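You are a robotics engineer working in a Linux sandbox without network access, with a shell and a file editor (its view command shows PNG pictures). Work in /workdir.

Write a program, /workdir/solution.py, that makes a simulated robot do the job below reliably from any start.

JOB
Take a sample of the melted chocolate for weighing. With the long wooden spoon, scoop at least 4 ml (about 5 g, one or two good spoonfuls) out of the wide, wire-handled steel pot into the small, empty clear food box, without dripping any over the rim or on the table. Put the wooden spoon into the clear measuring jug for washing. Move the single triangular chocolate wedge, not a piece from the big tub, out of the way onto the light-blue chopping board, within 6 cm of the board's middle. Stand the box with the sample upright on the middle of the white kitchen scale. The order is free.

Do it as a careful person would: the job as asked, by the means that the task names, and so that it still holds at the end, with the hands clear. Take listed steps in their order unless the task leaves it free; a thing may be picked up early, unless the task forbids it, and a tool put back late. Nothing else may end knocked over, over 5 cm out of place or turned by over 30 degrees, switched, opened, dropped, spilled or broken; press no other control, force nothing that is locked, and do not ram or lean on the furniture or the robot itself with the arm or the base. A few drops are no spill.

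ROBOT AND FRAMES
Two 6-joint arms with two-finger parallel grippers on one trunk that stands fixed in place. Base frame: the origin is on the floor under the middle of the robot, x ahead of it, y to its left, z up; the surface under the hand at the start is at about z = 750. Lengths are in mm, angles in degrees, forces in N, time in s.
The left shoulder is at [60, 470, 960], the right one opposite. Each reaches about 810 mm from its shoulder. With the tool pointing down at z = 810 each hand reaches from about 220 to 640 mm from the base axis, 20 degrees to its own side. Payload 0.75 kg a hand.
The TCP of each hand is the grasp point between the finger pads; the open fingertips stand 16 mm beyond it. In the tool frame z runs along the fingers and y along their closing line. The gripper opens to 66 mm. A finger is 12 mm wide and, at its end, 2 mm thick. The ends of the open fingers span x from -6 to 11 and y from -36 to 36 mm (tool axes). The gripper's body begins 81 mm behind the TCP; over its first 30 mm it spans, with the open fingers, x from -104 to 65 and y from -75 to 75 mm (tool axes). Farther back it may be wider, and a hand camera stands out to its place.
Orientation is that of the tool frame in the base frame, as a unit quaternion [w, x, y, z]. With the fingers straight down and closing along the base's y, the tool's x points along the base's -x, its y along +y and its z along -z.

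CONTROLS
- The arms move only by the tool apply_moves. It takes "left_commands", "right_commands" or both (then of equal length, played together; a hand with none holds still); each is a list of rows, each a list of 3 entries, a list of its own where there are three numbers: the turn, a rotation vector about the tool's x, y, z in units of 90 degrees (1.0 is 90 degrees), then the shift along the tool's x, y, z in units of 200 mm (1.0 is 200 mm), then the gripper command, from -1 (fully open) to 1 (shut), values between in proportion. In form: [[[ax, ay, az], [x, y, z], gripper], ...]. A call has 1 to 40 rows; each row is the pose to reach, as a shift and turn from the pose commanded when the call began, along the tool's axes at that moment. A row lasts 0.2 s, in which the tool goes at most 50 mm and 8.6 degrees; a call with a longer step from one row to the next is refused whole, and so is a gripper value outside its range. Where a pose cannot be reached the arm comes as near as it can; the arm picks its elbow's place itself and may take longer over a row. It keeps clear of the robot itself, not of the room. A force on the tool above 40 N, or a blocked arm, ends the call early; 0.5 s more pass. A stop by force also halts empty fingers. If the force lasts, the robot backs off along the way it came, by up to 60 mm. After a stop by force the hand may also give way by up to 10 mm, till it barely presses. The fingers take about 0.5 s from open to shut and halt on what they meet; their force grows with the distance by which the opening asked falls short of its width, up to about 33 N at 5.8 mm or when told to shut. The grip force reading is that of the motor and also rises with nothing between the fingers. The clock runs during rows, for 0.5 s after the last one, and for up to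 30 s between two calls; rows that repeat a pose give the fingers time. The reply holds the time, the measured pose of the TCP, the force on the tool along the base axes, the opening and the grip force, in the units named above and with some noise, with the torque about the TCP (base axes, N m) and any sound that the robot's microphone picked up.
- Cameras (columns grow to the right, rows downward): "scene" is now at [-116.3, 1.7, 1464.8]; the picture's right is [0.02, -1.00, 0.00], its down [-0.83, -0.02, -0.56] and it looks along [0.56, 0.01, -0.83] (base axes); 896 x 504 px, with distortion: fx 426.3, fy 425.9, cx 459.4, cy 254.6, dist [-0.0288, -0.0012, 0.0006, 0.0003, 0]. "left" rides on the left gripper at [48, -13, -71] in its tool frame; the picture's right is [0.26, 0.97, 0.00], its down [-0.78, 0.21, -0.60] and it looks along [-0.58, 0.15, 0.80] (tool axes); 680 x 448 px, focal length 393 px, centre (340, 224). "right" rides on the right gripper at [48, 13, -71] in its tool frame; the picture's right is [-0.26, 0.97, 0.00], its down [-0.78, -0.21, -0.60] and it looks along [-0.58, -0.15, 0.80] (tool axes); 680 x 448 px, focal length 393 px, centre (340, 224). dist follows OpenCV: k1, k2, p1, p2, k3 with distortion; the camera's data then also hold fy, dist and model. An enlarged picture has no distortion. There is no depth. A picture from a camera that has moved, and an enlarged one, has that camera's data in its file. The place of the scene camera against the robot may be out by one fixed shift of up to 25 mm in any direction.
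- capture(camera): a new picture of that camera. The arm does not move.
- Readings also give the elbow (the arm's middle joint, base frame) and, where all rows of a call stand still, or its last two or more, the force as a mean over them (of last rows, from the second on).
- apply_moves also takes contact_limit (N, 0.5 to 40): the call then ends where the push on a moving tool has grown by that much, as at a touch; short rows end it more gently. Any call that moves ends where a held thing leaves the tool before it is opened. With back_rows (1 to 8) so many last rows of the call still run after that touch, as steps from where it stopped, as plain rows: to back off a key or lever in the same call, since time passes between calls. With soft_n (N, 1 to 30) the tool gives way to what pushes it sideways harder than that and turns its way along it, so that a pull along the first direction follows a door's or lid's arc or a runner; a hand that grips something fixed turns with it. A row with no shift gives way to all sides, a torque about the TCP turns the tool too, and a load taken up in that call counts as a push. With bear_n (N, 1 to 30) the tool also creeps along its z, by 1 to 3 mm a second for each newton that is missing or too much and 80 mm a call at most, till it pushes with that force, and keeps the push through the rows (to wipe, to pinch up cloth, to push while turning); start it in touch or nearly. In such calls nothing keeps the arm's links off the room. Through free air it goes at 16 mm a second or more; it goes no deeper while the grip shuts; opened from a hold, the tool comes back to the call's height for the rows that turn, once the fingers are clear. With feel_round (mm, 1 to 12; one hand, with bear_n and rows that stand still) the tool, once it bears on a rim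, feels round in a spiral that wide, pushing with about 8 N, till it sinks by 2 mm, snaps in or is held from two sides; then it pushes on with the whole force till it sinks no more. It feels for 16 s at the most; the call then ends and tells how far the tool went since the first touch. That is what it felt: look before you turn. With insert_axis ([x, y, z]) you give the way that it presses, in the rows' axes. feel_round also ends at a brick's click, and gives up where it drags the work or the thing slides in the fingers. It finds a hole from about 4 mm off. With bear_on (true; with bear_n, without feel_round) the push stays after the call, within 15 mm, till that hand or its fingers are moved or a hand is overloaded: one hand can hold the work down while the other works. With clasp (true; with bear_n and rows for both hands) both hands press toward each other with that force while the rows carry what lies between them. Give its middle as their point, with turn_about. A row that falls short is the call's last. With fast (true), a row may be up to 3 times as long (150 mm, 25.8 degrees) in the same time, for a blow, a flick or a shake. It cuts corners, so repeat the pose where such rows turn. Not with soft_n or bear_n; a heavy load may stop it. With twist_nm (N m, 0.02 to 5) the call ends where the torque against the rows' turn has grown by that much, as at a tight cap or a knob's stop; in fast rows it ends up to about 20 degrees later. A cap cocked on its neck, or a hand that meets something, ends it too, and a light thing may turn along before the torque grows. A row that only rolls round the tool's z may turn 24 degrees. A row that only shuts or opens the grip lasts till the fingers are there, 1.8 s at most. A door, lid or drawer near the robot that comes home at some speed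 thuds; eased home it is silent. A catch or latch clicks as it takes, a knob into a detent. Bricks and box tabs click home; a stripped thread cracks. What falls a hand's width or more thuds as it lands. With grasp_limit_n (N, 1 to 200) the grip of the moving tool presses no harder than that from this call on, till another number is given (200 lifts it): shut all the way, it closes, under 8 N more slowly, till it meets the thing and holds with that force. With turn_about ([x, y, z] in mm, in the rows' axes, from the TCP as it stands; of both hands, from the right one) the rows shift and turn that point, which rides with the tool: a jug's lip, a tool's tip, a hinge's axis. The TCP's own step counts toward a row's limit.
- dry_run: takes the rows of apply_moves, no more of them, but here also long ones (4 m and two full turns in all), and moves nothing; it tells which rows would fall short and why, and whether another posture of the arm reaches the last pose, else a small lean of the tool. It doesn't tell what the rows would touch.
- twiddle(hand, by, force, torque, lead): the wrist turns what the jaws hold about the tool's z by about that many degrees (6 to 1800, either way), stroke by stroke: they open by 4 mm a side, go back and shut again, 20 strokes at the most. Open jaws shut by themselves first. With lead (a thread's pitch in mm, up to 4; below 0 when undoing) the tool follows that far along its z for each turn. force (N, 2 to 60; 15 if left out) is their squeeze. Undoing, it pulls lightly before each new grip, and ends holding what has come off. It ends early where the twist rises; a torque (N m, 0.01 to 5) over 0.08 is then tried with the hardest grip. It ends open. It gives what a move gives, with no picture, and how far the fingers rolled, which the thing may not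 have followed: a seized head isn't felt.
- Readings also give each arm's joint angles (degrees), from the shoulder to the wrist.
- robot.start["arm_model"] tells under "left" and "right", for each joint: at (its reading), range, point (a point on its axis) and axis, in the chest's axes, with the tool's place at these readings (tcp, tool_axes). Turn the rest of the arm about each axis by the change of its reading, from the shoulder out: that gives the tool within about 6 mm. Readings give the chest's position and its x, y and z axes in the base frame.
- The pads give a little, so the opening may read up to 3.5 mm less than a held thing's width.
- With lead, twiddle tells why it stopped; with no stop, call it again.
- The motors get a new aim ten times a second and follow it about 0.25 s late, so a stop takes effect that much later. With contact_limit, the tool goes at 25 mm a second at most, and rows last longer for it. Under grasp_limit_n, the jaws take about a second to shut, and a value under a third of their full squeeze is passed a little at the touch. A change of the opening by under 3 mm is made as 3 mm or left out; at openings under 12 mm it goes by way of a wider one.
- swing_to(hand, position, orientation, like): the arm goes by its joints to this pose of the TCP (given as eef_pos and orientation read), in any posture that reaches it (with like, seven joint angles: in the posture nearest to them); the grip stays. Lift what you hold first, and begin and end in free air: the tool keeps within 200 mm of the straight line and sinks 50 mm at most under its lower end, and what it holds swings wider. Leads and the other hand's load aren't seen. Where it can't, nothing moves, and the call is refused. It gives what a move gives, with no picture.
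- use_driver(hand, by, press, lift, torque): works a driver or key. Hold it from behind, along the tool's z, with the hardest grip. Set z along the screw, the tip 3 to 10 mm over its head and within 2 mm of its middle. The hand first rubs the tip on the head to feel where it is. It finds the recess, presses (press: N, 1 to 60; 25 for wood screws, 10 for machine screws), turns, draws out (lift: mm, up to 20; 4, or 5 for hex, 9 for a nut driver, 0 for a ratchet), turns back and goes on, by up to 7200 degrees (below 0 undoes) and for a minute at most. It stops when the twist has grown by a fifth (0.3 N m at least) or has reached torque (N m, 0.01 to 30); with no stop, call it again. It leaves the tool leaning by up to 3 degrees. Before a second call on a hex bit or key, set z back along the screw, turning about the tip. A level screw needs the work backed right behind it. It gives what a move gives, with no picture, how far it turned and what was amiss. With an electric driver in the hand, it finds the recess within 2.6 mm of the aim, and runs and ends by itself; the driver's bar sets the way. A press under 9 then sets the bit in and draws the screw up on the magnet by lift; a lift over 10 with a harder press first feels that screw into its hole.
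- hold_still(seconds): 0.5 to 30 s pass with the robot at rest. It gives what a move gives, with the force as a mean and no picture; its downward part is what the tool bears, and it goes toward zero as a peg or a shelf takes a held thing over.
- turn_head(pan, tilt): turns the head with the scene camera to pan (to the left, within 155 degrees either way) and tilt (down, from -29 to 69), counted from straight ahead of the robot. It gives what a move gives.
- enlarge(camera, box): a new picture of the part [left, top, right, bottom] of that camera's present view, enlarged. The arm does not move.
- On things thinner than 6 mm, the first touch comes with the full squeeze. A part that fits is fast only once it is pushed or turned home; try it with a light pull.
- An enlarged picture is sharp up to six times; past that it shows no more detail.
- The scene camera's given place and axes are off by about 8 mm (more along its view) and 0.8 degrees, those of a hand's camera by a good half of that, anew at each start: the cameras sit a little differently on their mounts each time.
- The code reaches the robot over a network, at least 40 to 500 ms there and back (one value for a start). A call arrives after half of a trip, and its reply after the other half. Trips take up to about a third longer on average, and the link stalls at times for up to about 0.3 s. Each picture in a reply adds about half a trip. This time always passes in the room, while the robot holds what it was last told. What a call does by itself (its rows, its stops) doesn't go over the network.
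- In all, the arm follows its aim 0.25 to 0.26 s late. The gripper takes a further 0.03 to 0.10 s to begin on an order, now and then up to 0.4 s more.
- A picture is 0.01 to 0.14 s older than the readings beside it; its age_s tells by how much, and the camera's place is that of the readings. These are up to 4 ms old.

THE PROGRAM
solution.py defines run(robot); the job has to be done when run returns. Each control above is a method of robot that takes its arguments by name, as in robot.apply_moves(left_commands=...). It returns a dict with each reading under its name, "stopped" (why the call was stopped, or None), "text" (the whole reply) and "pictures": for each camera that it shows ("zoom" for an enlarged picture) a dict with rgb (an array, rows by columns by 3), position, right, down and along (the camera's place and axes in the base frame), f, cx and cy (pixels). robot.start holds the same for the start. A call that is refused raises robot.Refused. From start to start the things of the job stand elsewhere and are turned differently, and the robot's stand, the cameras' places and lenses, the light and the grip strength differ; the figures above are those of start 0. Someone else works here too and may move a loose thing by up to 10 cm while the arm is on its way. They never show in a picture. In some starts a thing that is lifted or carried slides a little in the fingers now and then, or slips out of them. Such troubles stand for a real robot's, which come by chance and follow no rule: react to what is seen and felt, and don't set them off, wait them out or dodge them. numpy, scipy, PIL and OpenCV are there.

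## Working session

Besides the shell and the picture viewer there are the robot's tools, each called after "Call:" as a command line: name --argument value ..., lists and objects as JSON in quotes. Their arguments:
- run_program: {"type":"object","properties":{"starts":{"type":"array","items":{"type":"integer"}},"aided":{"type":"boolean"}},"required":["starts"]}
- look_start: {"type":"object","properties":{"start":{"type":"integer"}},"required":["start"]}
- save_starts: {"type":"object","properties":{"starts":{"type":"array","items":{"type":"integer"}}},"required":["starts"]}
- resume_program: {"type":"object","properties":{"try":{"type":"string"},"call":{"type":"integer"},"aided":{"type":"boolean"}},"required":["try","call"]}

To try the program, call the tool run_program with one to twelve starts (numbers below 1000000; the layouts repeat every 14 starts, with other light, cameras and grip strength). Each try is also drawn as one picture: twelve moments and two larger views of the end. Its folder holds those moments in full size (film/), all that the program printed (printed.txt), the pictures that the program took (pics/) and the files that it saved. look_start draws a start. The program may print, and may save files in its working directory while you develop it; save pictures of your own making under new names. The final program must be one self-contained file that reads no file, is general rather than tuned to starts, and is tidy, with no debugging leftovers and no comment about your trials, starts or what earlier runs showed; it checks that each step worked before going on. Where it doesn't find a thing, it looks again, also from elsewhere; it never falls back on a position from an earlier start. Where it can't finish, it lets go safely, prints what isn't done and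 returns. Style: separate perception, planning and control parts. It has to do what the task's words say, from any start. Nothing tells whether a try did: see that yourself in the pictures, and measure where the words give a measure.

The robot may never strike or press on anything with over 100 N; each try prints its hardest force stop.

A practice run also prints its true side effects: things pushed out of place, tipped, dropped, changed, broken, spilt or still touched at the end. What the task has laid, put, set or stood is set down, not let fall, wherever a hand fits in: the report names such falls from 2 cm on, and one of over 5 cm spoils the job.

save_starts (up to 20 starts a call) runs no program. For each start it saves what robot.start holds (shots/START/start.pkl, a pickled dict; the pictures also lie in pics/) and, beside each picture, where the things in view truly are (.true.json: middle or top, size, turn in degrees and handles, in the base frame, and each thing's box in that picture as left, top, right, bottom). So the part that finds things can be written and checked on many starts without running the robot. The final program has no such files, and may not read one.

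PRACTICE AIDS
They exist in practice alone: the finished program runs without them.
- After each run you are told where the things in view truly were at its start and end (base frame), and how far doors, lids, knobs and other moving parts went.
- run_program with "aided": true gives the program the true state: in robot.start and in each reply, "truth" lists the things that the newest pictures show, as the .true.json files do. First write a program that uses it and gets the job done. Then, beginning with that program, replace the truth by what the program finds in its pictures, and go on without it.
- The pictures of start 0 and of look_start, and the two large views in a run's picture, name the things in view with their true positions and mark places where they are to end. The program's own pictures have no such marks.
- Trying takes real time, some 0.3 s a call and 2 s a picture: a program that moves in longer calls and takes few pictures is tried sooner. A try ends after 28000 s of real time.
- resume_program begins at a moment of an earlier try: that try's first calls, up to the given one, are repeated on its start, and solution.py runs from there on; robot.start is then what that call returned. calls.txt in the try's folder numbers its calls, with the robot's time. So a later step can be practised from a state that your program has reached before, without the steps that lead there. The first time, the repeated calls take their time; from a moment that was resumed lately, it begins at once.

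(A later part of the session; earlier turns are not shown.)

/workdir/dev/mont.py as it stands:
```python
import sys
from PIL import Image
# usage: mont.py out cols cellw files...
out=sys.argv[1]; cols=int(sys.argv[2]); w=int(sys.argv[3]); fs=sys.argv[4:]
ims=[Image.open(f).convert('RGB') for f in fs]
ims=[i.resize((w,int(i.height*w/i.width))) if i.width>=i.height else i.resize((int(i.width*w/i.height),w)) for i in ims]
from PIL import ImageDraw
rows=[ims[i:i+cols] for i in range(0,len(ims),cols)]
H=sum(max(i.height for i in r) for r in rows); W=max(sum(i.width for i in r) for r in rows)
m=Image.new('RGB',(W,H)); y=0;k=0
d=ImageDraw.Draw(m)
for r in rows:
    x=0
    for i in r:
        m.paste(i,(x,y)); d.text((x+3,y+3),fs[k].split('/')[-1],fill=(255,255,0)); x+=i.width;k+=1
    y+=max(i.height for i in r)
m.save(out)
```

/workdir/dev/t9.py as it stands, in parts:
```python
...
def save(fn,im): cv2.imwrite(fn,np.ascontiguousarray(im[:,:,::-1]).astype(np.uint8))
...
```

```bash
cd /workdir; cat src/d_control.py; sed -n 57,90p runs/030_start38/log.txt | cut -c1-230
```

```text
# ----------------------------------------------------------------------------------------------
# Control: the arms and the cameras
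# ----------------------------------------------------------------------------------------------

# How far the soft joints rest from their aim after turning up and after turning down.
JOINT_LAG = np.array([[-0.25, -0.05, -0.28, -0.37, -0.35, -0.22], [0.25, 1.75, 0.85, 0.28, 0.28, 0.27]])


class Belief:
    """Where a hand and what it holds truly are in the scene camera's frame.

    A Kalman filter over the joints' offsets, the shift of the arm, and the shift and turn of the held thing in the hand.
    """

    UNKNOWN = np.array([1.2, 0.8, 0.8, 2.5, 2.5, 3.0, 12, 12, 3, 0, 0, 0, 0, 0, 0])
    DRIFT = np.array([0.1, 0.1, 0.15, 0.5, 0.5, 0.5, 1, 1, 0.7, 0.5, 0.1, 0.3, 1.4, 0.6, 0.2])
    NEW_HOLD = np.array([0, 0, 0, 0.5, 0.5, 0.5, 4, 4, 2, 6, 1, 3, 10, 5, 1.5])
    SLIP = np.array([0, 0, 0, 0, 0, 0, 0, 0, 0, 10, 0.5, 4, 6, 12, 1.5])

    def __init__(self, side):
        self.side = side
        self.state = np.zeros(15)
        self.cover = np.diag(self.UNKNOWN ** 2)
        self.first_hold = LEVEL

    def linkage(self, state=None):
        state = self.state if state is None else state
        return Linkage(self.side, state[:6], state[6:9])

    def in_hand(self, state=None):
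        state = self.state if state is None else state
        return swivel(10.0 * UP, state[9:]) @ self.first_hold

    def loosen(self, spread):
        self.cover = self.cover + np.diag(spread ** 2)

    def learn_from(self, other):
        """Starts from the other arm's shift, as most of that is the scene camera's error."""
        self.state[6:8] = other.state[6:8]

    def take_hold(self, in_hand):
        self.first_hold = in_hand
        self.state[9:] = self.cover[9:] = self.cover[:, 9:] = 0
        self.loosen(self.NEW_HOLD)

    def observe(self, joints, miss, noise):
        """Takes in an observation; miss(tool, in_hand) tells by how much a belief misses it."""
        def missed(state):
            return np.atleast_1d(miss(self.linkage(state).tool(joints), self.in_hand(state)))

        self.loosen(self.DRIFT)
        state = self.state
        for k in range(4):
            base = missed(state)
            slope = np.stack([missed(state + step) - base for step in 0.01 * np.eye(15)], 1) / 0.01
            doubt = np.linalg.inv(slope @ self.cover @ slope.T + np.diag(np.square(noise)))
            if k == 0 and base @ doubt @ base > 14 + 1.5 * len(base):
                self.loosen(self.SLIP)
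                continue
            gain = self.cover @ slope.T @ doubt
            state = self.state - gain @ (base - slope @ (state - self.state))
        self.state, self.cover = state, self.cover - gain @ slope @ self.cover


class Arm:
    """Moves one hand to poses in the scene camera's frame, making up for the joints' lag."""

    def __init__(self, robot, side):
        self.robot, self.side = robot, side
        self.nominal, self.belief = Linkage(side), Belief(side)
        self.read(robot.start)
        self.aim = self.reading
        self.aim_known = True
        self.lag = JOINT_LAG.copy()
        self.opening = FULLY_OPEN
        self.held = None
        self.grasp = None

    def read(self, reply):
        w, x, y, z = reply[self.side + "_orientation"]
        self.reading = Pose(np.array(reply[self.side + "_eef_pos"], float), Rotation.from_quat([x, y, z, w]).as_matrix())
        self.joints = self.nominal.joints(self.reading)
        self.width = float(reply[self.side + "_gripper_width"])

    @property
    def linkage(self):
        return self.belief.linkage()

    @property
    def tool(self):
        return self.linkage.tool(self.joints)

    @property
    def in_hand(self):
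        return self.belief.in_hand()

    @property
    def load(self):
        """The balls of the held thing in the tool's frame."""
        return carried(LOAD_BALLS[self.held], self.in_hand) if self.held else None

    def observe(self, miss, noise):
        self.belief.observe(self.joints, miss, noise)

    def balls(self):
        """The balls of the arm and the hand where they are now."""
        return np.vstack([self.linkage.balls(self.joints), carried(finger_balls(self.width), self.tool)])

    def send(self, aims, **options):
        grip = 1 - 2 * self.opening / FULLY_OPEN
        steps = [self.aim.inverse() @ aim for aim in aims]
        rows = [[(to_rotvec(step.axes) / 90).tolist(), (step.at / 200).tolist(), float(grip)] for step in steps]
        reply = self.robot.apply_moves(**{self.side + "_commands": rows}, **options)
        self.read(reply)
        self.aim = aims[-1]
        self.aim_known = self.aim_known and "out of reach" not in reply["text"]
        if reply["stopped"]:
            self.forget_aim()
            raise Trouble(f"the {self.side} arm was stopped: {reply['stopped']}")

    def forget_aim(self):
        self.aim = self.nominal.tool(self.joints - self.lag.mean(0))
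        self.aim_known = False

    def follow(self, tools):
        """Goes through the tool poses, a row for each."""
        wanted = self.linkage.joints(stack(tools))
        for first in range(0, len(wanted), 30):
            self.follow_joints(wanted[first:first + 30])
        distance, angle = self.tool.gap(tools[-1])
        if distance > 30 or angle > 8:
            self.forget_aim()
            raise Trouble(f"the {self.side} arm did not get to its place")

    def follow_joints(self, wanted):
        lag = self.joints - self.nominal.joints(self.aim)
        before, way, aims = self.joints, np.zeros(6), [self.aim]
        for joints in wanted:
            step = joints - before
            lag = lag + np.clip(np.abs(step) / 0.15, 0, 1) * (np.where(step > 0, *self.lag) - lag)
            way = np.where(np.abs(step) > 0.15, np.sign(step), way)
            before = joints
            aims += through([aims[-1], self.nominal.tool(joints - lag)], 48.0, 8.3)
        for first in range(1, len(aims), 40):
            self.send(aims[first:first + 40])
        missed = np.clip(self.joints - before, -1.5, 1.5)
        self.lag += missed * (0.3 * (way != 0) + 0.3 * np.array([way > 0, way < 0]))

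    def reach(self, tool, step=20.0, within=2.5):
        """Goes straight to the pose and corrects what is left."""
        for _ in range(3):
            self.follow(through([self.tool, tool], step))
            if self.tool.gap(tool)[0] < within:
                break

    def lower(self, depth):
        """Goes down once, without pressing on if something is in the way."""
        self.send(through([self.aim, self.aim.moved(-UP * depth)], 4.0))

    def renew_aim(self):
        """Gives the arm a known aim again; only in free air."""
        if not self.aim_known:
            x, y, z, w = Rotation.from_matrix(self.aim.axes).as_quat()
            self.read(self.robot.swing_to(hand=self.side, position=self.aim.at.tolist(), orientation=[w, x, y, z],
                                          like=np.insert(self.joints, 2, 0.0).tolist()))
            self.aim_known = True

    def travel(self, tool, things):
        self.follow(free_way(self.linkage, self.tool, tool, things, self.width, self.load))
        self.renew_aim()

    def wait(self, seconds):
        self.send([self.aim] * min(40, max(1, int(seconds / 0.2))))

    def set_opening(self, opening):
        if abs(opening - self.opening) > 1 or opening == 0:
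            self.opening = opening
            self.wait(0.8)

    def touch_down(self, farthest):
        """Creeps along the fingers until they, or what they hold, bear lightly on something."""
        start = self.reading
        for _ in range(2 + int(farthest / 5)):
            before = self.reading
            self.send([self.aim] * 6, bear_n=3)
            self.forget_aim()
            if (self.reading.at - before.at) @ before.axes[:, 2] < 1.5:
                return
            if start.gap(self.reading)[0] > farthest:
                break
        raise Trouble(f"the {self.side} hand found nothing to bear on")

    def ease_off(self):
        """Takes the weight off the fingertips without lifting them."""
        self.send([self.aim.moved(UP * 6.0)])
        self.forget_aim()

    def holds(self):
        return self.held is not None and self.grasp.widths[0] <= self.width <= self.grasp.widths[1]

    def check_hold(self):
        if not self.holds():
            raise Trouble(f"the {self.held.name} is not in the {self.side} hand")


def corners(centre, reach, height):
    """The corners of a block that stands on the table."""
    return np.array([(centre[0] + x * reach[0], centre[1] + y * reach[1], TABLE + z)
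                     for x in (-1, 1) for y in (-1, 1) for z in (0, height)])


class Eyes:
    """Takes the pictures, and puts their cameras into the scene camera's frame."""

    def __init__(self, robot, arms):
        self.robot, self.arms = robot, arms
        self.fix = LEVEL
        self.mounts = {arm: (LEVEL, 0.6) for arm in arms}
        self.whole = self.side = self.side_tool = None

    def face_table(self):
        self.robot.turn_head(pan=0.0, tilt=55.0)
        self.whole = View(self.robot.capture(camera="scene")["pictures"]["scene"], self.fix)

    def level_camera(self, parts):
        """Takes the error out of the scene camera's height, by how large the scale looks."""
        for centre, reach in parts:
            sighting = search(self.area(centre, np.add(reach, 30)), SCALE, centre, reach, {}, slack=12.0)
            if sighting.score >= SCALE.least_score:
                lift = UP * (TABLE - sighting.pose.at[2])
                self.fix = self.fix.moved(lift)
                self.whole.camera = self.whole.camera.moved(lift)
                return

    def enlarged(self, camera, whole, points):
        """An enlarged picture that shows all the points, given a whole view of that camera."""
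        pixels = whole.project(np.asarray(points, float))
        limit = np.array(whole.rgb.shape[1::-1]) - 1
        low = np.clip(pixels.min(0), 0, limit - 60)
        high = np.clip(pixels.max(0), low + 60, limit)
        return self.robot.enlarge(camera=camera, box=[int(value) for value in (*low, *high)])["pictures"]["zoom"]

    def close_up(self, points, margin=4.0):
        view = View(self.enlarged("scene", self.whole, points), self.fix)
        for arm in self.arms:
            view.hide(arm.balls(), margin)
        return view

    def area(self, centre, reach, height=90.0):
        return self.close_up(corners(centre, reach, height))

    def hand_view(self, arm, picture, tool):
        view = View(picture, self.mounts[arm][0] @ arm.reading.inverse())
        view.hide_fingers(arm.width)
        view.camera = tool @ view.camera
        return view

    def from_hand(self, arm):
        """A picture of a hand's camera. Until its place on the mount is sure, the fingers in it are used to find that."""
        picture = self.robot.capture(camera=arm.side)["pictures"][arm.side]
        if self.mounts[arm][1] < 0.9:
            self.mounts[arm] = max(self.mounts[arm], mount_error(View(picture, arm.reading.inverse()), arm.width),
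                                   key=lambda mount: mount[1])
        return self.hand_view(arm, picture, arm.tool)

    def from_hand_among(self, arm, things, spread=(14, 14, 6), blur=14.0):
        """A picture of a hand's camera, whose place is corrected by the things in it, and that correction."""
        view = self.from_hand(arm)
        error = camera_error(view, arm.tool.at, all_edges(things), (*spread, 3, 3, 3), blur)[0] if things else LEVEL
        view.camera = error @ view.camera
        return view, error

    def set_up_side(self, things, nearest):
        """Finds out where the left hand's camera looks from, by the things and most exactly by one of them."""
        arm = self.arms[0]
        self.side, error = self.from_hand_among(arm, things)
        self.side_tool = error @ arm.tool
        pieces = placed(nearest.edges, things[nearest])
        view = self.from_side(pieces.reshape(-1, 3))
        error, score = camera_error(view, things[nearest].at, pieces, (2, 2, 2, 0.2, 0.2, 0.2), 14.0)
        self.side_tool = error @ self.side_tool
        if score < 0.7 * nearest.least_score:
            raise Trouble(f"the {nearest.name} is not to be seen from the side")

    def from_side(self, points):
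        view = self.hand_view(self.arms[0], self.enlarged("left", self.side, points), self.side_tool)
        view.hide(self.arms[1].balls(), 0.0)
        return view


110 177.0 apply_moves right rows 11 {} p [438.8, -131.7, 890.8] F [4.2, 5.0, 5.1] w 11.2 30.6  | 
111 180.6 apply_moves right rows 15 {} p [418.6, -152.9, 849.2] F [8.9, 14.2, -7.1] w 10.9 29.8  | 
114 182.5 apply_moves right rows 2 {} p [418.2, -156.7, 847.5] F [1.0, -2.1, 5.0] w 10.8 30.0  | 
115 187.1 apply_moves right rows 20 {} p [417.7, -157.3, 846.5] F [-0.9, -2.4, 3.9] w 10.8 30.0  | 
116 188.5 apply_moves right rows 4 {} p [417.7, -154.7, 862.7] F [0.7, 2.7, -9.0] w 10.8 30.0  | 
119 190.9 apply_moves right rows 5 {} p [417.9, -159.1, 916.2] F [-9.0, -14.0, -0.6] w 10.9 30.1  | 
122 195.0 apply_moves right rows 11 {} p [438.3, -133.1, 953.3] F [-15.0, -21.2, -3.0] w 10.9 29.8  | 
125 198.6 apply_moves right rows 11 {} p [440.0, -133.2, 888.9] F [3.0, 4.7, 5.7] w 11.2 29.8  | 
126 202.2 apply_moves right rows 15 {} p [418.3, -152.8, 848.5] F [9.2, 14.2, -5.9] w 10.9 30.1  | 
129 204.0 apply_moves right rows 1 {} p [417.9, -155.4, 847.9] F [0.5, 0.6, 3.2] w 10.9 29.7  | 
130 208.6 apply_moves right rows 20 {} p [417.1, -156.1, 846.5] F [0.3, -0.8, 3.2] w 10.8 29.6  | 
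131 210.0 apply_moves right rows 4 {} p [418.3, -154.5, 862.2] F [6.6, 9.7, -8.1] w 10.8 29.7  | 
134 212.5 apply_moves right rows 5 {} p [418.7, -158.5, 916.0] F [-9.0, -13.2, 0.0] w 10.8 30.1  | 
137 216.5 apply_moves right rows 11 {} p [439.3, -133.6, 953.5] F [-13.7, -21.2, -3.2] w 10.9 30.2  | 
140 221.2 apply_moves right rows 11 {} p [438.9, -132.3, 891.2] F [2.9, 4.3, 5.0] w 11.1 30.2  | 
141 224.9 apply_moves right rows 15 {} p [417.5, -153.9, 849.1] F [9.3, 14.2, -6.0] w 10.9 29.7  | 
144 226.5 apply_moves right rows 1 {} p [418.4, -154.4, 850.6] F [-6.9, -12.6, 2.5] w 10.9 30.4  | 
145 231.1 apply_moves right rows 20 {} p [419.5, -153.3, 851.2] F [-4.1, -8.4, 2.4] w 10.8 30.3  | 
146 232.3 apply_moves right rows 3 {} p [417.8, -155.5, 862.0] F [6.1, 11.4, -8.0] w 10.8 30.2  | 
149 234.8 apply_moves right rows 5 {} p [418.3, -159.2, 914.3] F [-9.5, -12.9, -0.5] w 10.9 29.9  | 
152 238.6 apply_moves right rows 10 {} p [438.2, -134.0, 952.0] F [-14.5, -21.3, -3.9] w 10.9 29.8  | 
155 243.3 apply_moves right rows 11 {} p [440.6, -131.5, 888.9] F [3.4, 4.2, 4.8] w 11.2 29.5  | 
156 247.0 apply_moves right rows 15 {} p [419.8, -152.7, 847.6] F [7.9, 14.0, -7.1] w 10.9 30.2  | 
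159 248.6 apply_moves right rows 1 {} p [419.9, -156.7, 847.1] F [-0.2, -1.6, 4.3] w 10.8 29.9  | 
160 253.2 apply_moves right rows 20 {} p [419.9, -157.1, 845.4] F [-0.6, -3.3, 3.6] w 10.8 30.2  | 
161 254.6 apply_moves right rows 4 {} p [419.6, -153.4, 863.1] F [8.5, 11.8, -7.2] w 10.8 29.7  | 
164 257.1 apply_moves right rows 5 {} p [418.5, -157.6, 917.7] F [-7.9, -13.1, -1.0] w 10.9 29.8  | 
167 261.0 apply_moves right rows 11 {} p [437.8, -131.5, 953.7] F [-14.8, -21.7, -4.6] w 10.9 29.9  | 
170 265.7 apply_moves right rows 11 {} p [439.4, -131.9, 889.6] F [3.2, 4.6, 4.9] w 11.2 29.8  | 
171 269.3 apply_moves right rows 15 {} p [418.6, -154.4, 847.9] F [9.5, 14.9, -6.5] w 10.9 29.9  | 
174 270.9 apply_moves right rows 1 {} p [419.7, -151.1, 851.6] F [-8.4, -12.9, 3.0] w 10.9 29.6  | 
175 275.5 apply_moves right rows 20 {} p [420.4, -149.8, 851.7] F [-4.8, -9.1, 2.4] w 10.8 29.8  | 
176 276.7 apply_moves right rows 3 {} p [417.5, -155.4, 862.2] F [8.3, 15.1, -7.2] w 10.8 30.0  | 
179 279.2 apply_moves right rows 5 {} p [418.1, -157.8, 913.4] F [-8.9, -13.5, -0.9] w 10.9 30.5  | 
```

```bash
cd /workdir; awk '$1>=56 && $1<=90' runs/030_start38/log.txt | cut -c1-200; ls runs/030_start38/pics | grep png | sed -n 28,50p | tr '\n' ' '; python3 dev/mont.py /tmp/m.png 3 620 runs/030_start38/pics/{075,076,078,079,083,084,089,090,097,098,102,103}_zoom.png
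```

```text
56 93.9 apply_moves right rows 4 {} p [333.4, -175.0, 772.0] F [1.7, 5.8, 0.1] w 10.9 30.0  | 
57 97.3 apply_moves right rows 14 {} p [332.4, -180.8, 934.8] F [-1.7, -1.3, -8.9] w 10.9 30.0  | 
58 98.1 swing_to right rows 0 {} p [332.8, -180.2, 935.4] F [0.3, 1.8, -2.1] w 10.9 30.2  | 
59 102.8 apply_moves right rows 20 {} p [420.5, -175.8, 942.0] F [-9.9, -11.4, -2.0] w 10.9 30.0  | 
62 106.4 apply_moves right rows 11 {} p [440.9, -140.4, 946.2] F [-19.0, -23.7, -5.1] w 10.9 29.8  | 
65 110.2 apply_moves right rows 12 {} p [442.5, -135.4, 885.0] F [4.8, 6.4, 3.8] w 11.6 30.0  | 
66 113.8 apply_moves right rows 15 {} p [421.7, -159.1, 839.4] F [11.7, 14.5, -5.1] w 10.9 30.3  | 
69 116.2 apply_moves right rows 5 {} p [419.6, -157.1, 849.1] F [3.4, 3.1, 4.4] w 10.8 30.2  | 
70 120.8 apply_moves right rows 20 {} p [419.0, -158.2, 847.9] F [1.8, 0.9, 3.6] w 10.8 30.2  | 
71 122.2 apply_moves right rows 4 {} p [418.2, -156.7, 859.8] F [7.5, 10.0, -8.3] w 10.8 29.7  | 
74 125.0 apply_moves right rows 6 {} p [420.1, -160.3, 916.8] F [-7.3, -12.7, -1.3] w 10.8 30.0  | 
77 128.9 apply_moves right rows 11 {} p [438.0, -136.3, 956.6] F [-13.9, -20.6, -4.4] w 10.8 30.0  | 
80 133.8 apply_moves right rows 11 {} p [439.5, -132.9, 889.3] F [3.7, 4.8, 4.9] w 11.2 30.0  | 
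81 137.6 apply_moves right rows 16 {} p [418.5, -154.8, 846.9] F [9.6, 14.2, -7.6] w 10.9 30.3  | 
84 139.2 apply_moves right rows 1 {} p [417.9, -155.9, 848.5] F [0.4, -0.3, 3.9] w 10.8 30.3  | 
85 143.8 apply_moves right rows 20 {} p [417.2, -157.1, 846.4] F [-0.1, -3.3, 3.2] w 10.8 30.2  | 
86 145.2 apply_moves right rows 4 {} p [417.2, -154.7, 859.2] F [5.7, 11.1, -7.4] w 10.8 29.1  | 
89 147.9 apply_moves right rows 6 {} p [420.6, -159.8, 917.6] F [-8.7, -13.5, -1.1] w 10.9 30.2  | 
057_right.png 075_zoom.png 076_zoom.png 078_zoom.png 079_zoom.png 083_zoom.png 084_zoom.png 089_zoom.png 090_zoom.png 093_zoom.png 094_zoom.png 097_zoom.png 098_zoom.png 102_zoom.png 103_zoom.png 108_zoom.png 109_zoom.png 111_zoom.png 112_zoom.png 114_zoom.png 115_zoom.png 119_zoom.png 120_zoom.png 
```

View /tmp/m.png

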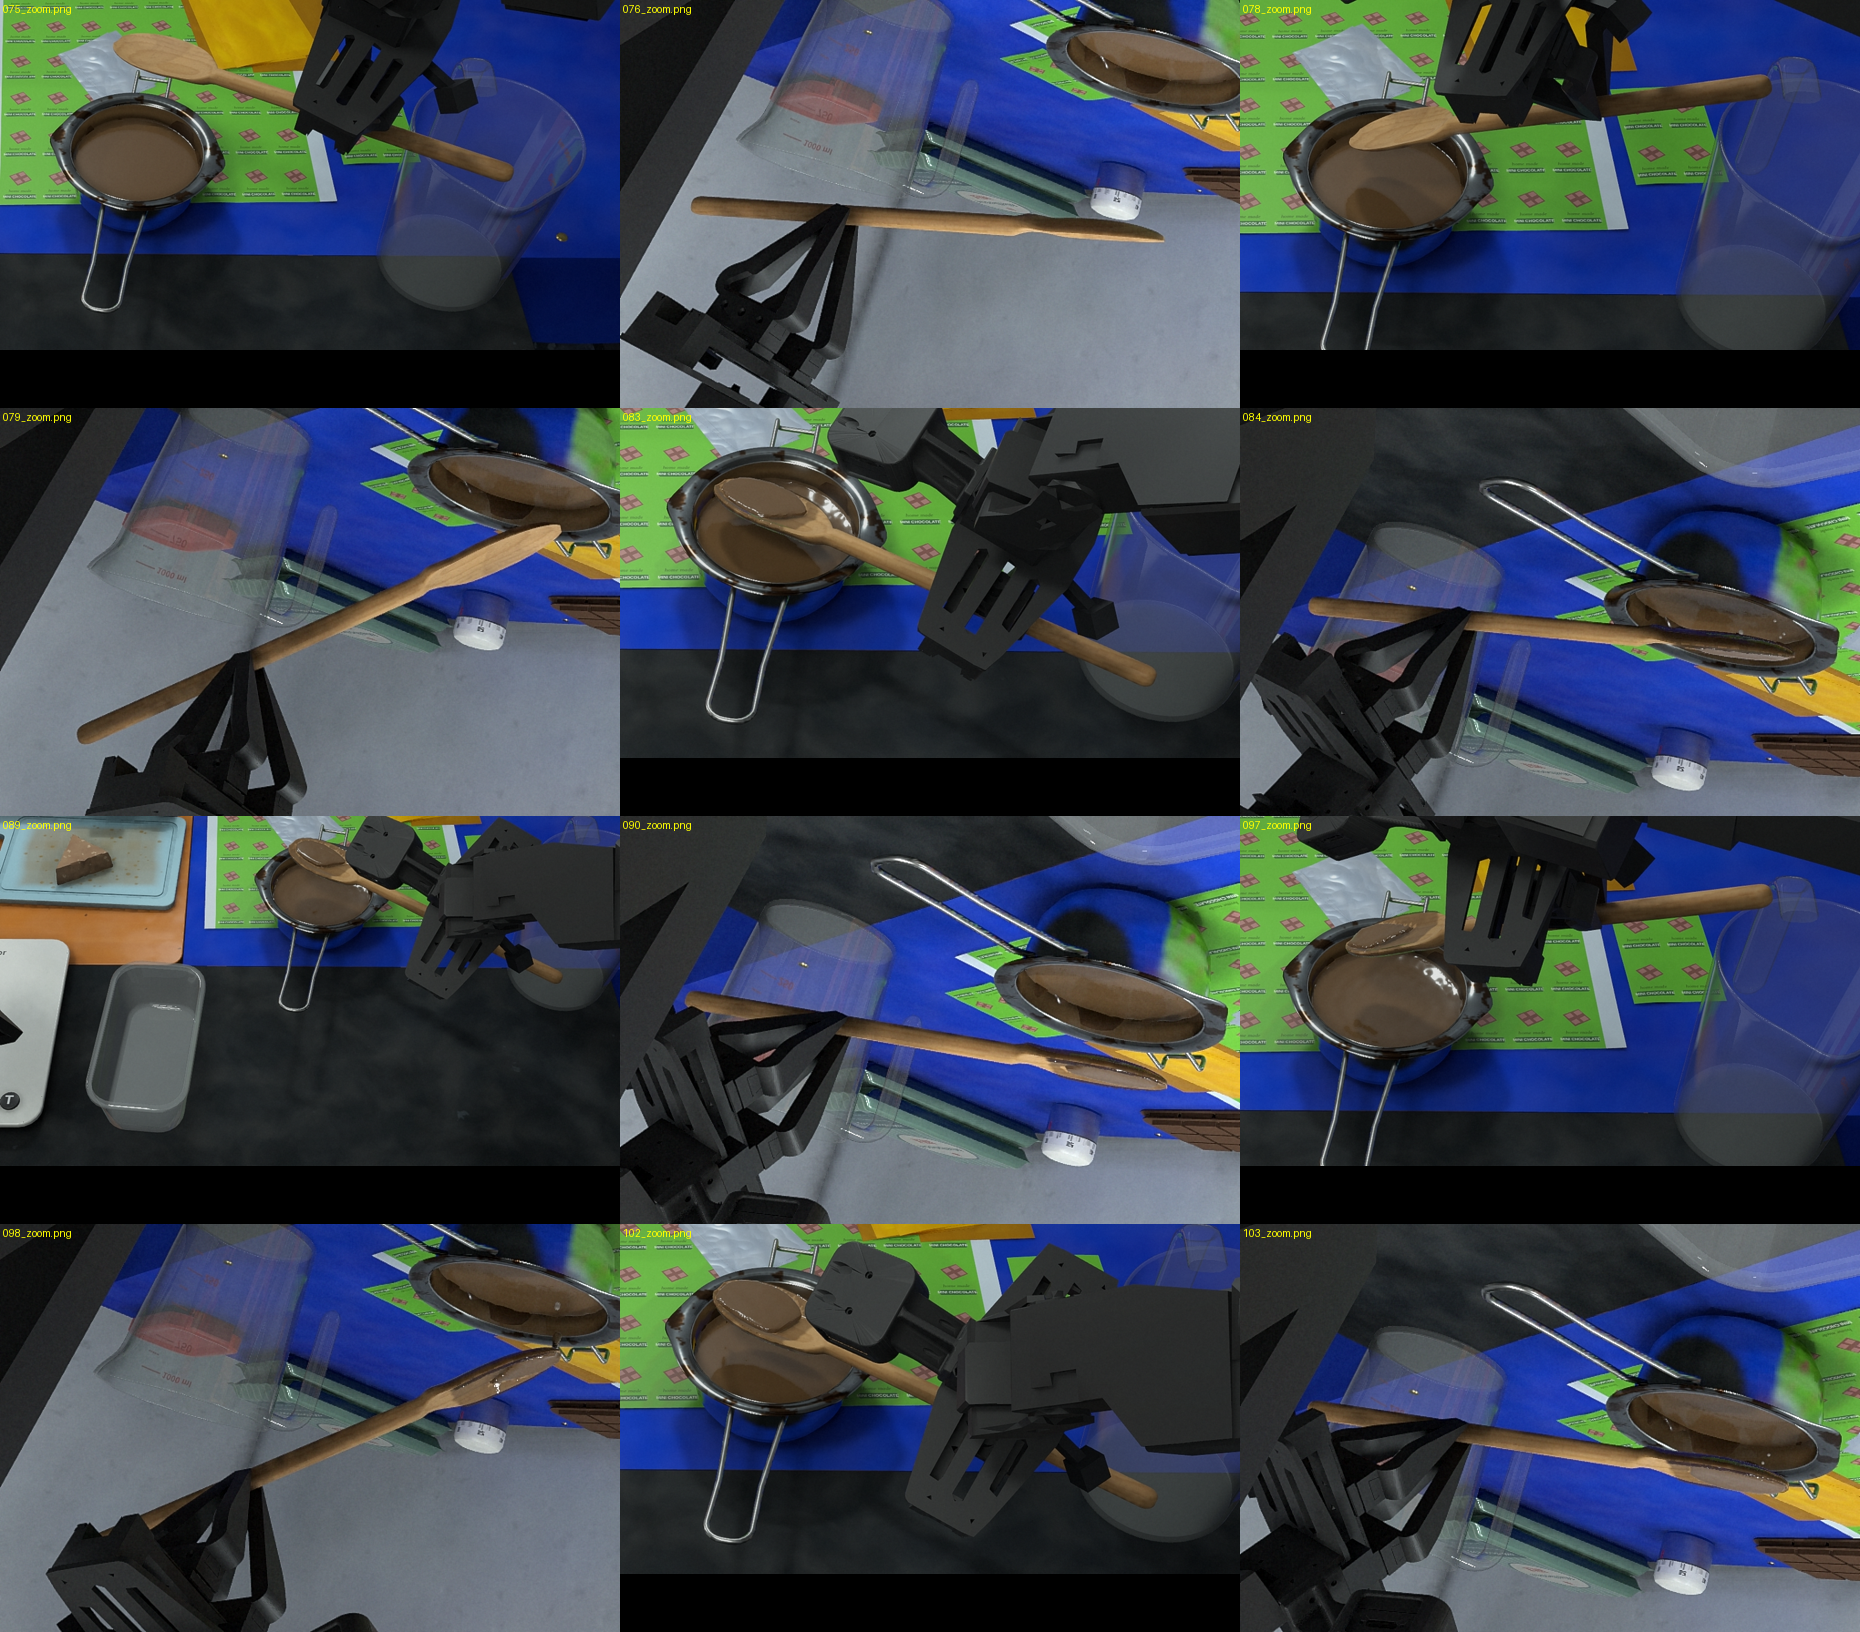

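```bash
cd /workdir; cat dev/replay.py; cat dev/mklooks.py; ls data dev; python3 - <<'E'
from PIL import Image
import glob
fs=['089','108']
r='runs/030_start38/pics/'
import os
names=sorted(f for f in os.listdir(r) if f.endswith('zoom.png'))
print(names[20:70])
E
```

```text
"""usage: replay.py rundir [hooks]; runs the built solution against the recorded replies"""
import sys,pickle,glob,os,numpy as np
from PIL import Image
class Diverged(BaseException): pass
class Replay:
    class Refused(Exception): pass
    def __init__(s,d):
        s.start,s.calls=pickle.load(open(d+'/calls.pkl','rb')); s.files=[f for f in sorted(glob.glob(d+'/pics/*.png')) if not os.path.basename(f).startswith('000')]
        s.k=0; fi=0
        for k,kw,r in s.calls:
            for c,p in r['pictures'].items(): p['file']=s.files[fi]; fi+=1
    def __getattr__(s,name):
        def g(**kw):
            # pictures keep the sequence in step; extra or missing moves are skipped over
            pic=name in('capture','enlarge')
            while s.k<len(s.calls) and pic and s.calls[s.k][0] not in('capture','enlarge'): s.k+=1
            if s.k>=len(s.calls): raise Diverged('end')
            k,kw0,r=s.calls[s.k]
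            if pic:
                if k!=name or kw0['camera']!=kw['camera']: raise Diverged(f'{s.k} {k} {kw0} vs {name} {kw}')
                s.k+=1; return dict(r,pictures={c:dict(p,rgb=np.array(Image.open(p['file']).convert('RGB'))) for c,p in r['pictures'].items()})
            if k in('capture','enlarge'): return next(r for k,_,r in s.calls[s.k::-1] if 'left_eef_pos' in r)
            s.k+=1; return r
        return g
if __name__=='__main__':
    d=os.path.abspath(sys.argv[1]); src=open('/workdir/solution.py').read()+''.join(open(f'/workdir/dev/{h}.py').read() for h in sys.argv[2:])
    os.makedirs('/tmp/rp',exist_ok=True); os.chdir('/tmp/rp'); os.system('rm -f *'); g={'__name__':'x'}
    import types; m=types.ModuleType('x'); sys.modules['x']=m; exec(compile(src,'solution.py','exec'),m.__dict__)
    try: m.run(Replay(d))
    except Diverged as e: print('diverged',e)
    print(open('say.txt').read())
"""usage: mklooks.py rundir ; replays the run's own program and saves every look at the held spoon"""
import sys,os,types,pickle,numpy as np
sys.path.insert(0,'/workdir/dev'); from replay import Replay,Diverged
d=os.path.abspath(sys.argv[1]); src=open(d+'/solution.py').read()
w='/tmp/rp_'+os.path.basename(d); os.makedirs(w,exist_ok=True); os.chdir(w); os.system('rm -f *')
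m=types.ModuleType('x'); sys.modules['x']=m; exec(compile(src,'solution.py','exec'),m.__dict__)
out=[]; cur=[]
def grab(name):
    f=getattr(m.Eyes,name)
    def g(s,*a,**k):
        v=f(s,*a,**k); v.clear0=v.clear.copy(); cur.append(v); return v
    setattr(m.Eyes,name,g)
grab('close_up'); grab('from_side')
cls=m.Sampler; la=cls.look_at_spoon
P=lambda p:(p.at,p.axes)
def look(s,*a,**k):
    arm=s.arm; cur.clear(); rec=dict(tool=P(arm.tool),before=P(arm.tool@arm.in_hand),ok=False)
    try:
        r=la(s,*a,**k); rec['ok']=True; return r
    finally:
        rec.update(after=P(arm.tool@arm.in_hand),tool_after=P(arm.tool),truth=m._L.truth.get('wooden spoon'),n=m._L.n,
          off=(s.things[m.POT].at-m._true_pot())*[1,1,0] if m._L.truth else None,
          views=[dict(rgb=v.rgb.astype(np.uint8),cam=P(v.camera),focal=v.focal,centre=v.centre,clear=np.packbits(v.clear0>0.5)) for v in cur[:2]])
        out.append(rec)
        if len(sys.argv)>2 and len(out)>=int(sys.argv[2]): raise Diverged('enough')
cls.look_at_spoon=look
try: m.run(Replay(d))
except Diverged as e: print('diverged',e)
except Exception as e: print('err',repr(e))
pickle.dump(out,open('/workdir/data/looks_'+os.path.basename(d)+'.pkl','wb')); print(d,len(out))
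data:
looks_019_start15.pkl
looks_021_start14.pkl
looks_021_start25.pkl
looks_023_start15.pkl
looks_024_start25.pkl
looks_025_start16.pkl
looks_026_start15.pkl
looks_027_start28.pkl
looks_027_start33.pkl
looks_027_start34.pkl
looks_027_start36.pkl
looks_028_start28.pkl
looks_028_start29.pkl
looks_028_start30.pkl
looks_028_start31.pkl
looks_028_start32.pkl
looks_028_start35.pkl
looks_028_start36.pkl
looks_028_start39.pkl
looks_029_start29.pkl
looks_029_start36.pkl
looks_029_start37.pkl
looks_029_start38.pkl
looks_029_start41.pkl
looks_029_start47.pkl
looks_029_start48.pkl
tracks_027_start28.pkl
tracks_027_start39.pkl

dev:
armviz.py
cal.pkl
cal0.py
deep.py
draw.py
ed.py
exp1.py
exp2.py
exp3.py
exp4.py
exp5.py
fing.py
fing2.py
fing3.py
hook.py
lib0.py
lib1.py
lib2.py
mklooks.py
mktracks.py
mont.py
nosample.py
nowedge.py
ps.py
replay.py
scales.sh
showbowl.py
showbowl2.py
showcase.py
showlooks.py
showtracks.py
simplan.py
stress.py
t1.py
t2.py
t3.py
t4.py
t5.py
t6.py
t7.py
t8.py
t9.py
tfull.py
tlook.py
tlook2.py
tlook3.py
tlook4.py
troll.py
truths.py
viz.py
['089_zoom.png', '090_zoom.png', '093_zoom.png', '094_zoom.png', '097_zoom.png', '098_zoom.png', '102_zoom.png', '103_zoom.png', '108_zoom.png', '109_zoom.png', '111_zoom.png', '112_zoom.png', '114_zoom.png', '115_zoom.png', '119_zoom.png', '120_zoom.png', '125_zoom.png', '126_zoom.png', '128_zoom.png', '129_zoom.png', '131_zoom.png', '132_zoom.png', '136_zoom.png', '137_zoom.png', '142_zoom.png', '143_zoom.png', '145_zoom.png', '146_zoom.png', '148_zoom.png', '149_zoom.png', '153_zoom.png', '154_zoom.png', '159_zoom.png', '160_zoom.png', '162_zoom.png', '163_zoom.png', '165_zoom.png', '166_zoom.png', '170_zoom.png', '171_zoom.png', '175_zoom.png', '176_zoom.png', '179_zoom.png', '180_zoom.png', '182_zoom.png', '183_zoom.png',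 '186_zoom.png', '187_zoom.png', '192_zoom.png', '193_zoom.png']
```

```bash
cd /workdir; python3 - <<'E'
from PIL import Image
r='runs/030_start38/pics/'
ims=[]
for n in ['089','108','125','142','159','175']:
    im=Image.open(r+n+'_zoom.png').convert('RGB'); W,H=im.size
    ims.append(im.crop((int(W*.4),0,int(W*.68),int(H*.35))).resize((600,int(600*H*.35/(W*.28))),Image.BICUBIC))
w,h=ims[0].size
o=Image.new('RGB',(3*w,2*h))
for i,im in enumerate(ims): o.paste(im,((i%3)*w,(i//3)*h))
o.save('/tmp/m.png'); print(W,H)
E
for r in runs/030_start*; do echo $r; grep -E "SPOONFUL|PUDDLE" $r/say.txt | awk '{printf "%s%s ", substr($3,1,1), $4}'; echo; grep "look pot" $r/say.txt | awk -F'hold' '{print $2}' | sed -n '1p;3p;4p' | tr '\n' ' '; grep "took wooden" $r/say.txt | cut -c1-150; done
```

```text
896 506
runs/030_start38
S1526 S674 S699 S643 S584 S316 S403 S375 
 [ 4. -0.  1. -5. -0.  1.]  [ -0.  -0.   2. -16.   1.   3.]  [ -1.  -0.   2. -17.   1.   3.] [56 94s] took wooden spoon w 10.9 q [ 60.  33. 107. -35.  50.  80.] tool in thing [-44.    2.6  17.1] z [0.28, -0.25, -0.93] ([370.0, -181.0, 758.0], 
runs/030_start40
S2003 P2235.0 
 [-1.  0. -1.  2. -1.  0.]  [-3.  0.  1.  4. -1.  0.]  [-3.  0.  1.  4. -1.  0.] [57 103s] took wooden spoon w 10.4 q [ 63.  42.  87.  -6.  66. 160.] tool in thing [-28.    0.9  16.7] z [0.28, -0.08, -0.96] ([275.0, -133.0, 758.0],
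runs/030_start42
S1922 P1551.5 
 [-1. -0.  0. -4. -1.  0.]  [-2. -0. -0. -5. -3.  0.]  [-2. -0. -0. -4. -3.  0.] [57 91s] took wooden spoon w 10.9 q [ 50.  28. 113. -21.  49.  63.] tool in thing [-41.8   2.6  17.4] z [0.14, -0.26, -0.96] ([369.0, -234.0, 758.0], 
runs/030_start43
S1997 P1863.0 
 [ 1. -0. -1. -0.  0.  0.]  [ 0. -0. -0.  4. -1. -0.]  [ 1. -0. -0.  4. -1. -0.] [115 235s] took wooden spoon w 10.9 q [ 49.  31. 107. -26.  38.  67.] tool in thing [-44.    0.9  17.4] z [0.28, -0.08, -0.96] ([420.0, -181.0, 758.0]
runs/030_start44
S1924 P2085.0 
 [ 2. -0. -1. -5. -2.  1.]  [ 1. -0.  0.  3. -7. -0.]  [ 1. -0.  0.  4. -6. -0.] [55 89s] took wooden spoon w 10.7 q [ 56.  28. 115. -28.  34.  71.] tool in thing [-44.    0.9  17.8] z [0.28, -0.08, -0.96] ([370.0, -182.0, 758.0], 
runs/030_start45
S2092 P2570.5 
 [-2. -0.  1. -4. -1.  0.]  [-3. -0. -0. -3. -3.  1.]  [-3. -0. -0. -2. -3.  1.] [56 83s] took wooden spoon w 10.6 q [ 42.  21. 126.  -4.  24.  49.] tool in thing [-41.8  -0.9  18.2] z [0.14, 0.09, -0.99] ([370.0, -233.0, 758.0], 1
runs/030_start46
S2010 P1862.5 
 [ 1. -0.  1. -4. -2.  0.]  [-1. -0.  1.  4. -2.  0.]  [-0. -0.  1.  5. -2. -0.] [55 92s] took wooden spoon w 11.0 q [ 54.  27. 115. -26.  36.  75.] tool in thing [-44.    0.9  17.5] z [0.28, -0.08, -0.96] ([371.0, -179.0, 758.0], 
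runs/030_start49
S1865 P1905.0 
 [-2.  0.  1. -1.  5. -0.]  [-3.  0.  1.  0.  4. -0.]  [-3.  0.  1.  1.  4. -0.] [56 91s] took wooden spoon w 10.6 q [ 62.  32. 105. -17.  48. 156.] tool in thing [-41.8  -0.9  17. ] z [0.14, 0.09, -0.99] ([290.0, -183.0, 758.0], -
[84 142s] took wooden spoon w 11.0 q [ 60.  36.  96. -12.  54. 151.] tool in thing [-41.8  -0.9  17.3] z [0.14, 0.09, -0.99] ([302.0, -161.0, 758.0], 
runs/030_start50
S1992 P2126.0 
 [ 3. -0. -0. -6. -1.  1.]  [ 2. -0.  0. -5. -1.  1.]  [ 2. -0.  0. -4. -1.  1.] [58 98s] took wooden spoon w 11.1 q [ 52.  33. 105. -29.  46.  72.] tool in thing [-60.    1.8  17.4] z [0.28, -0.17, -0.95] ([421.0, -180.0, 758.0], 
runs/030_start51
S1899 P1833.0 
 [ 1. -0. -1. -4. -1.  0.]  [ 2. -0. -1.  1. -3.  0.]  [ 2. -0. -1.  3. -4.  0.] [60 106s] took wooden spoon w 10.9 q [ 50.  31. 109. -29.  38.  66.] tool in thing [-60.    0.9  17.2] z [0.28, -0.08, -0.96] ([421.0, -180.0, 758.0],
runs/030_start52
S2283 P2339.0 
 [ 3. -0. -1.  7. -0. -1.]  [ 3. -0.  0. 11. -6. -1.]  [ 3. -0. -0. 11. -6. -1.] [55 97s] took wooden spoon w 10.8 q [ 59.  30. 112. -33.  43.  81.] tool in thing [-60.    1.8  17.2] z [0.28, -0.17, -0.95] ([371.0, -178.0, 758.0], 
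runs/030_start53
S1837 P1796.5 
 [ 2. -0. -0. -4.  6.  1.]  [ 1. -0.  0. -3.  6.  1.]  [ 1. -0.  0. -3.  6.  1.] [58 95s] took wooden spoon w 11.2 q [ 60.  31. 109. -32.  52.  81.] tool in thing [-60.    2.6  17.1] z [0.28, -0.25, -0.93] ([370.0, -184.0, 758.0], 
[88 147s] took wooden spoon w 9.9 q [37. 50. 70. -1. 81. 38.] tool in thing [56.5  1.5 15.6] z [-0.26, -0.17, -0.95] ([363.0, -194.0, 758.0], 2.0, 1)
[123 199s] took wooden spoon w 10.7 q [ 58.  32. 106. -27.  40. 103.] tool in thing [-44.   -0.9  17.5] z [0.28, 0.08, -0.96] ([368.0, -147.0, 758.0],
```

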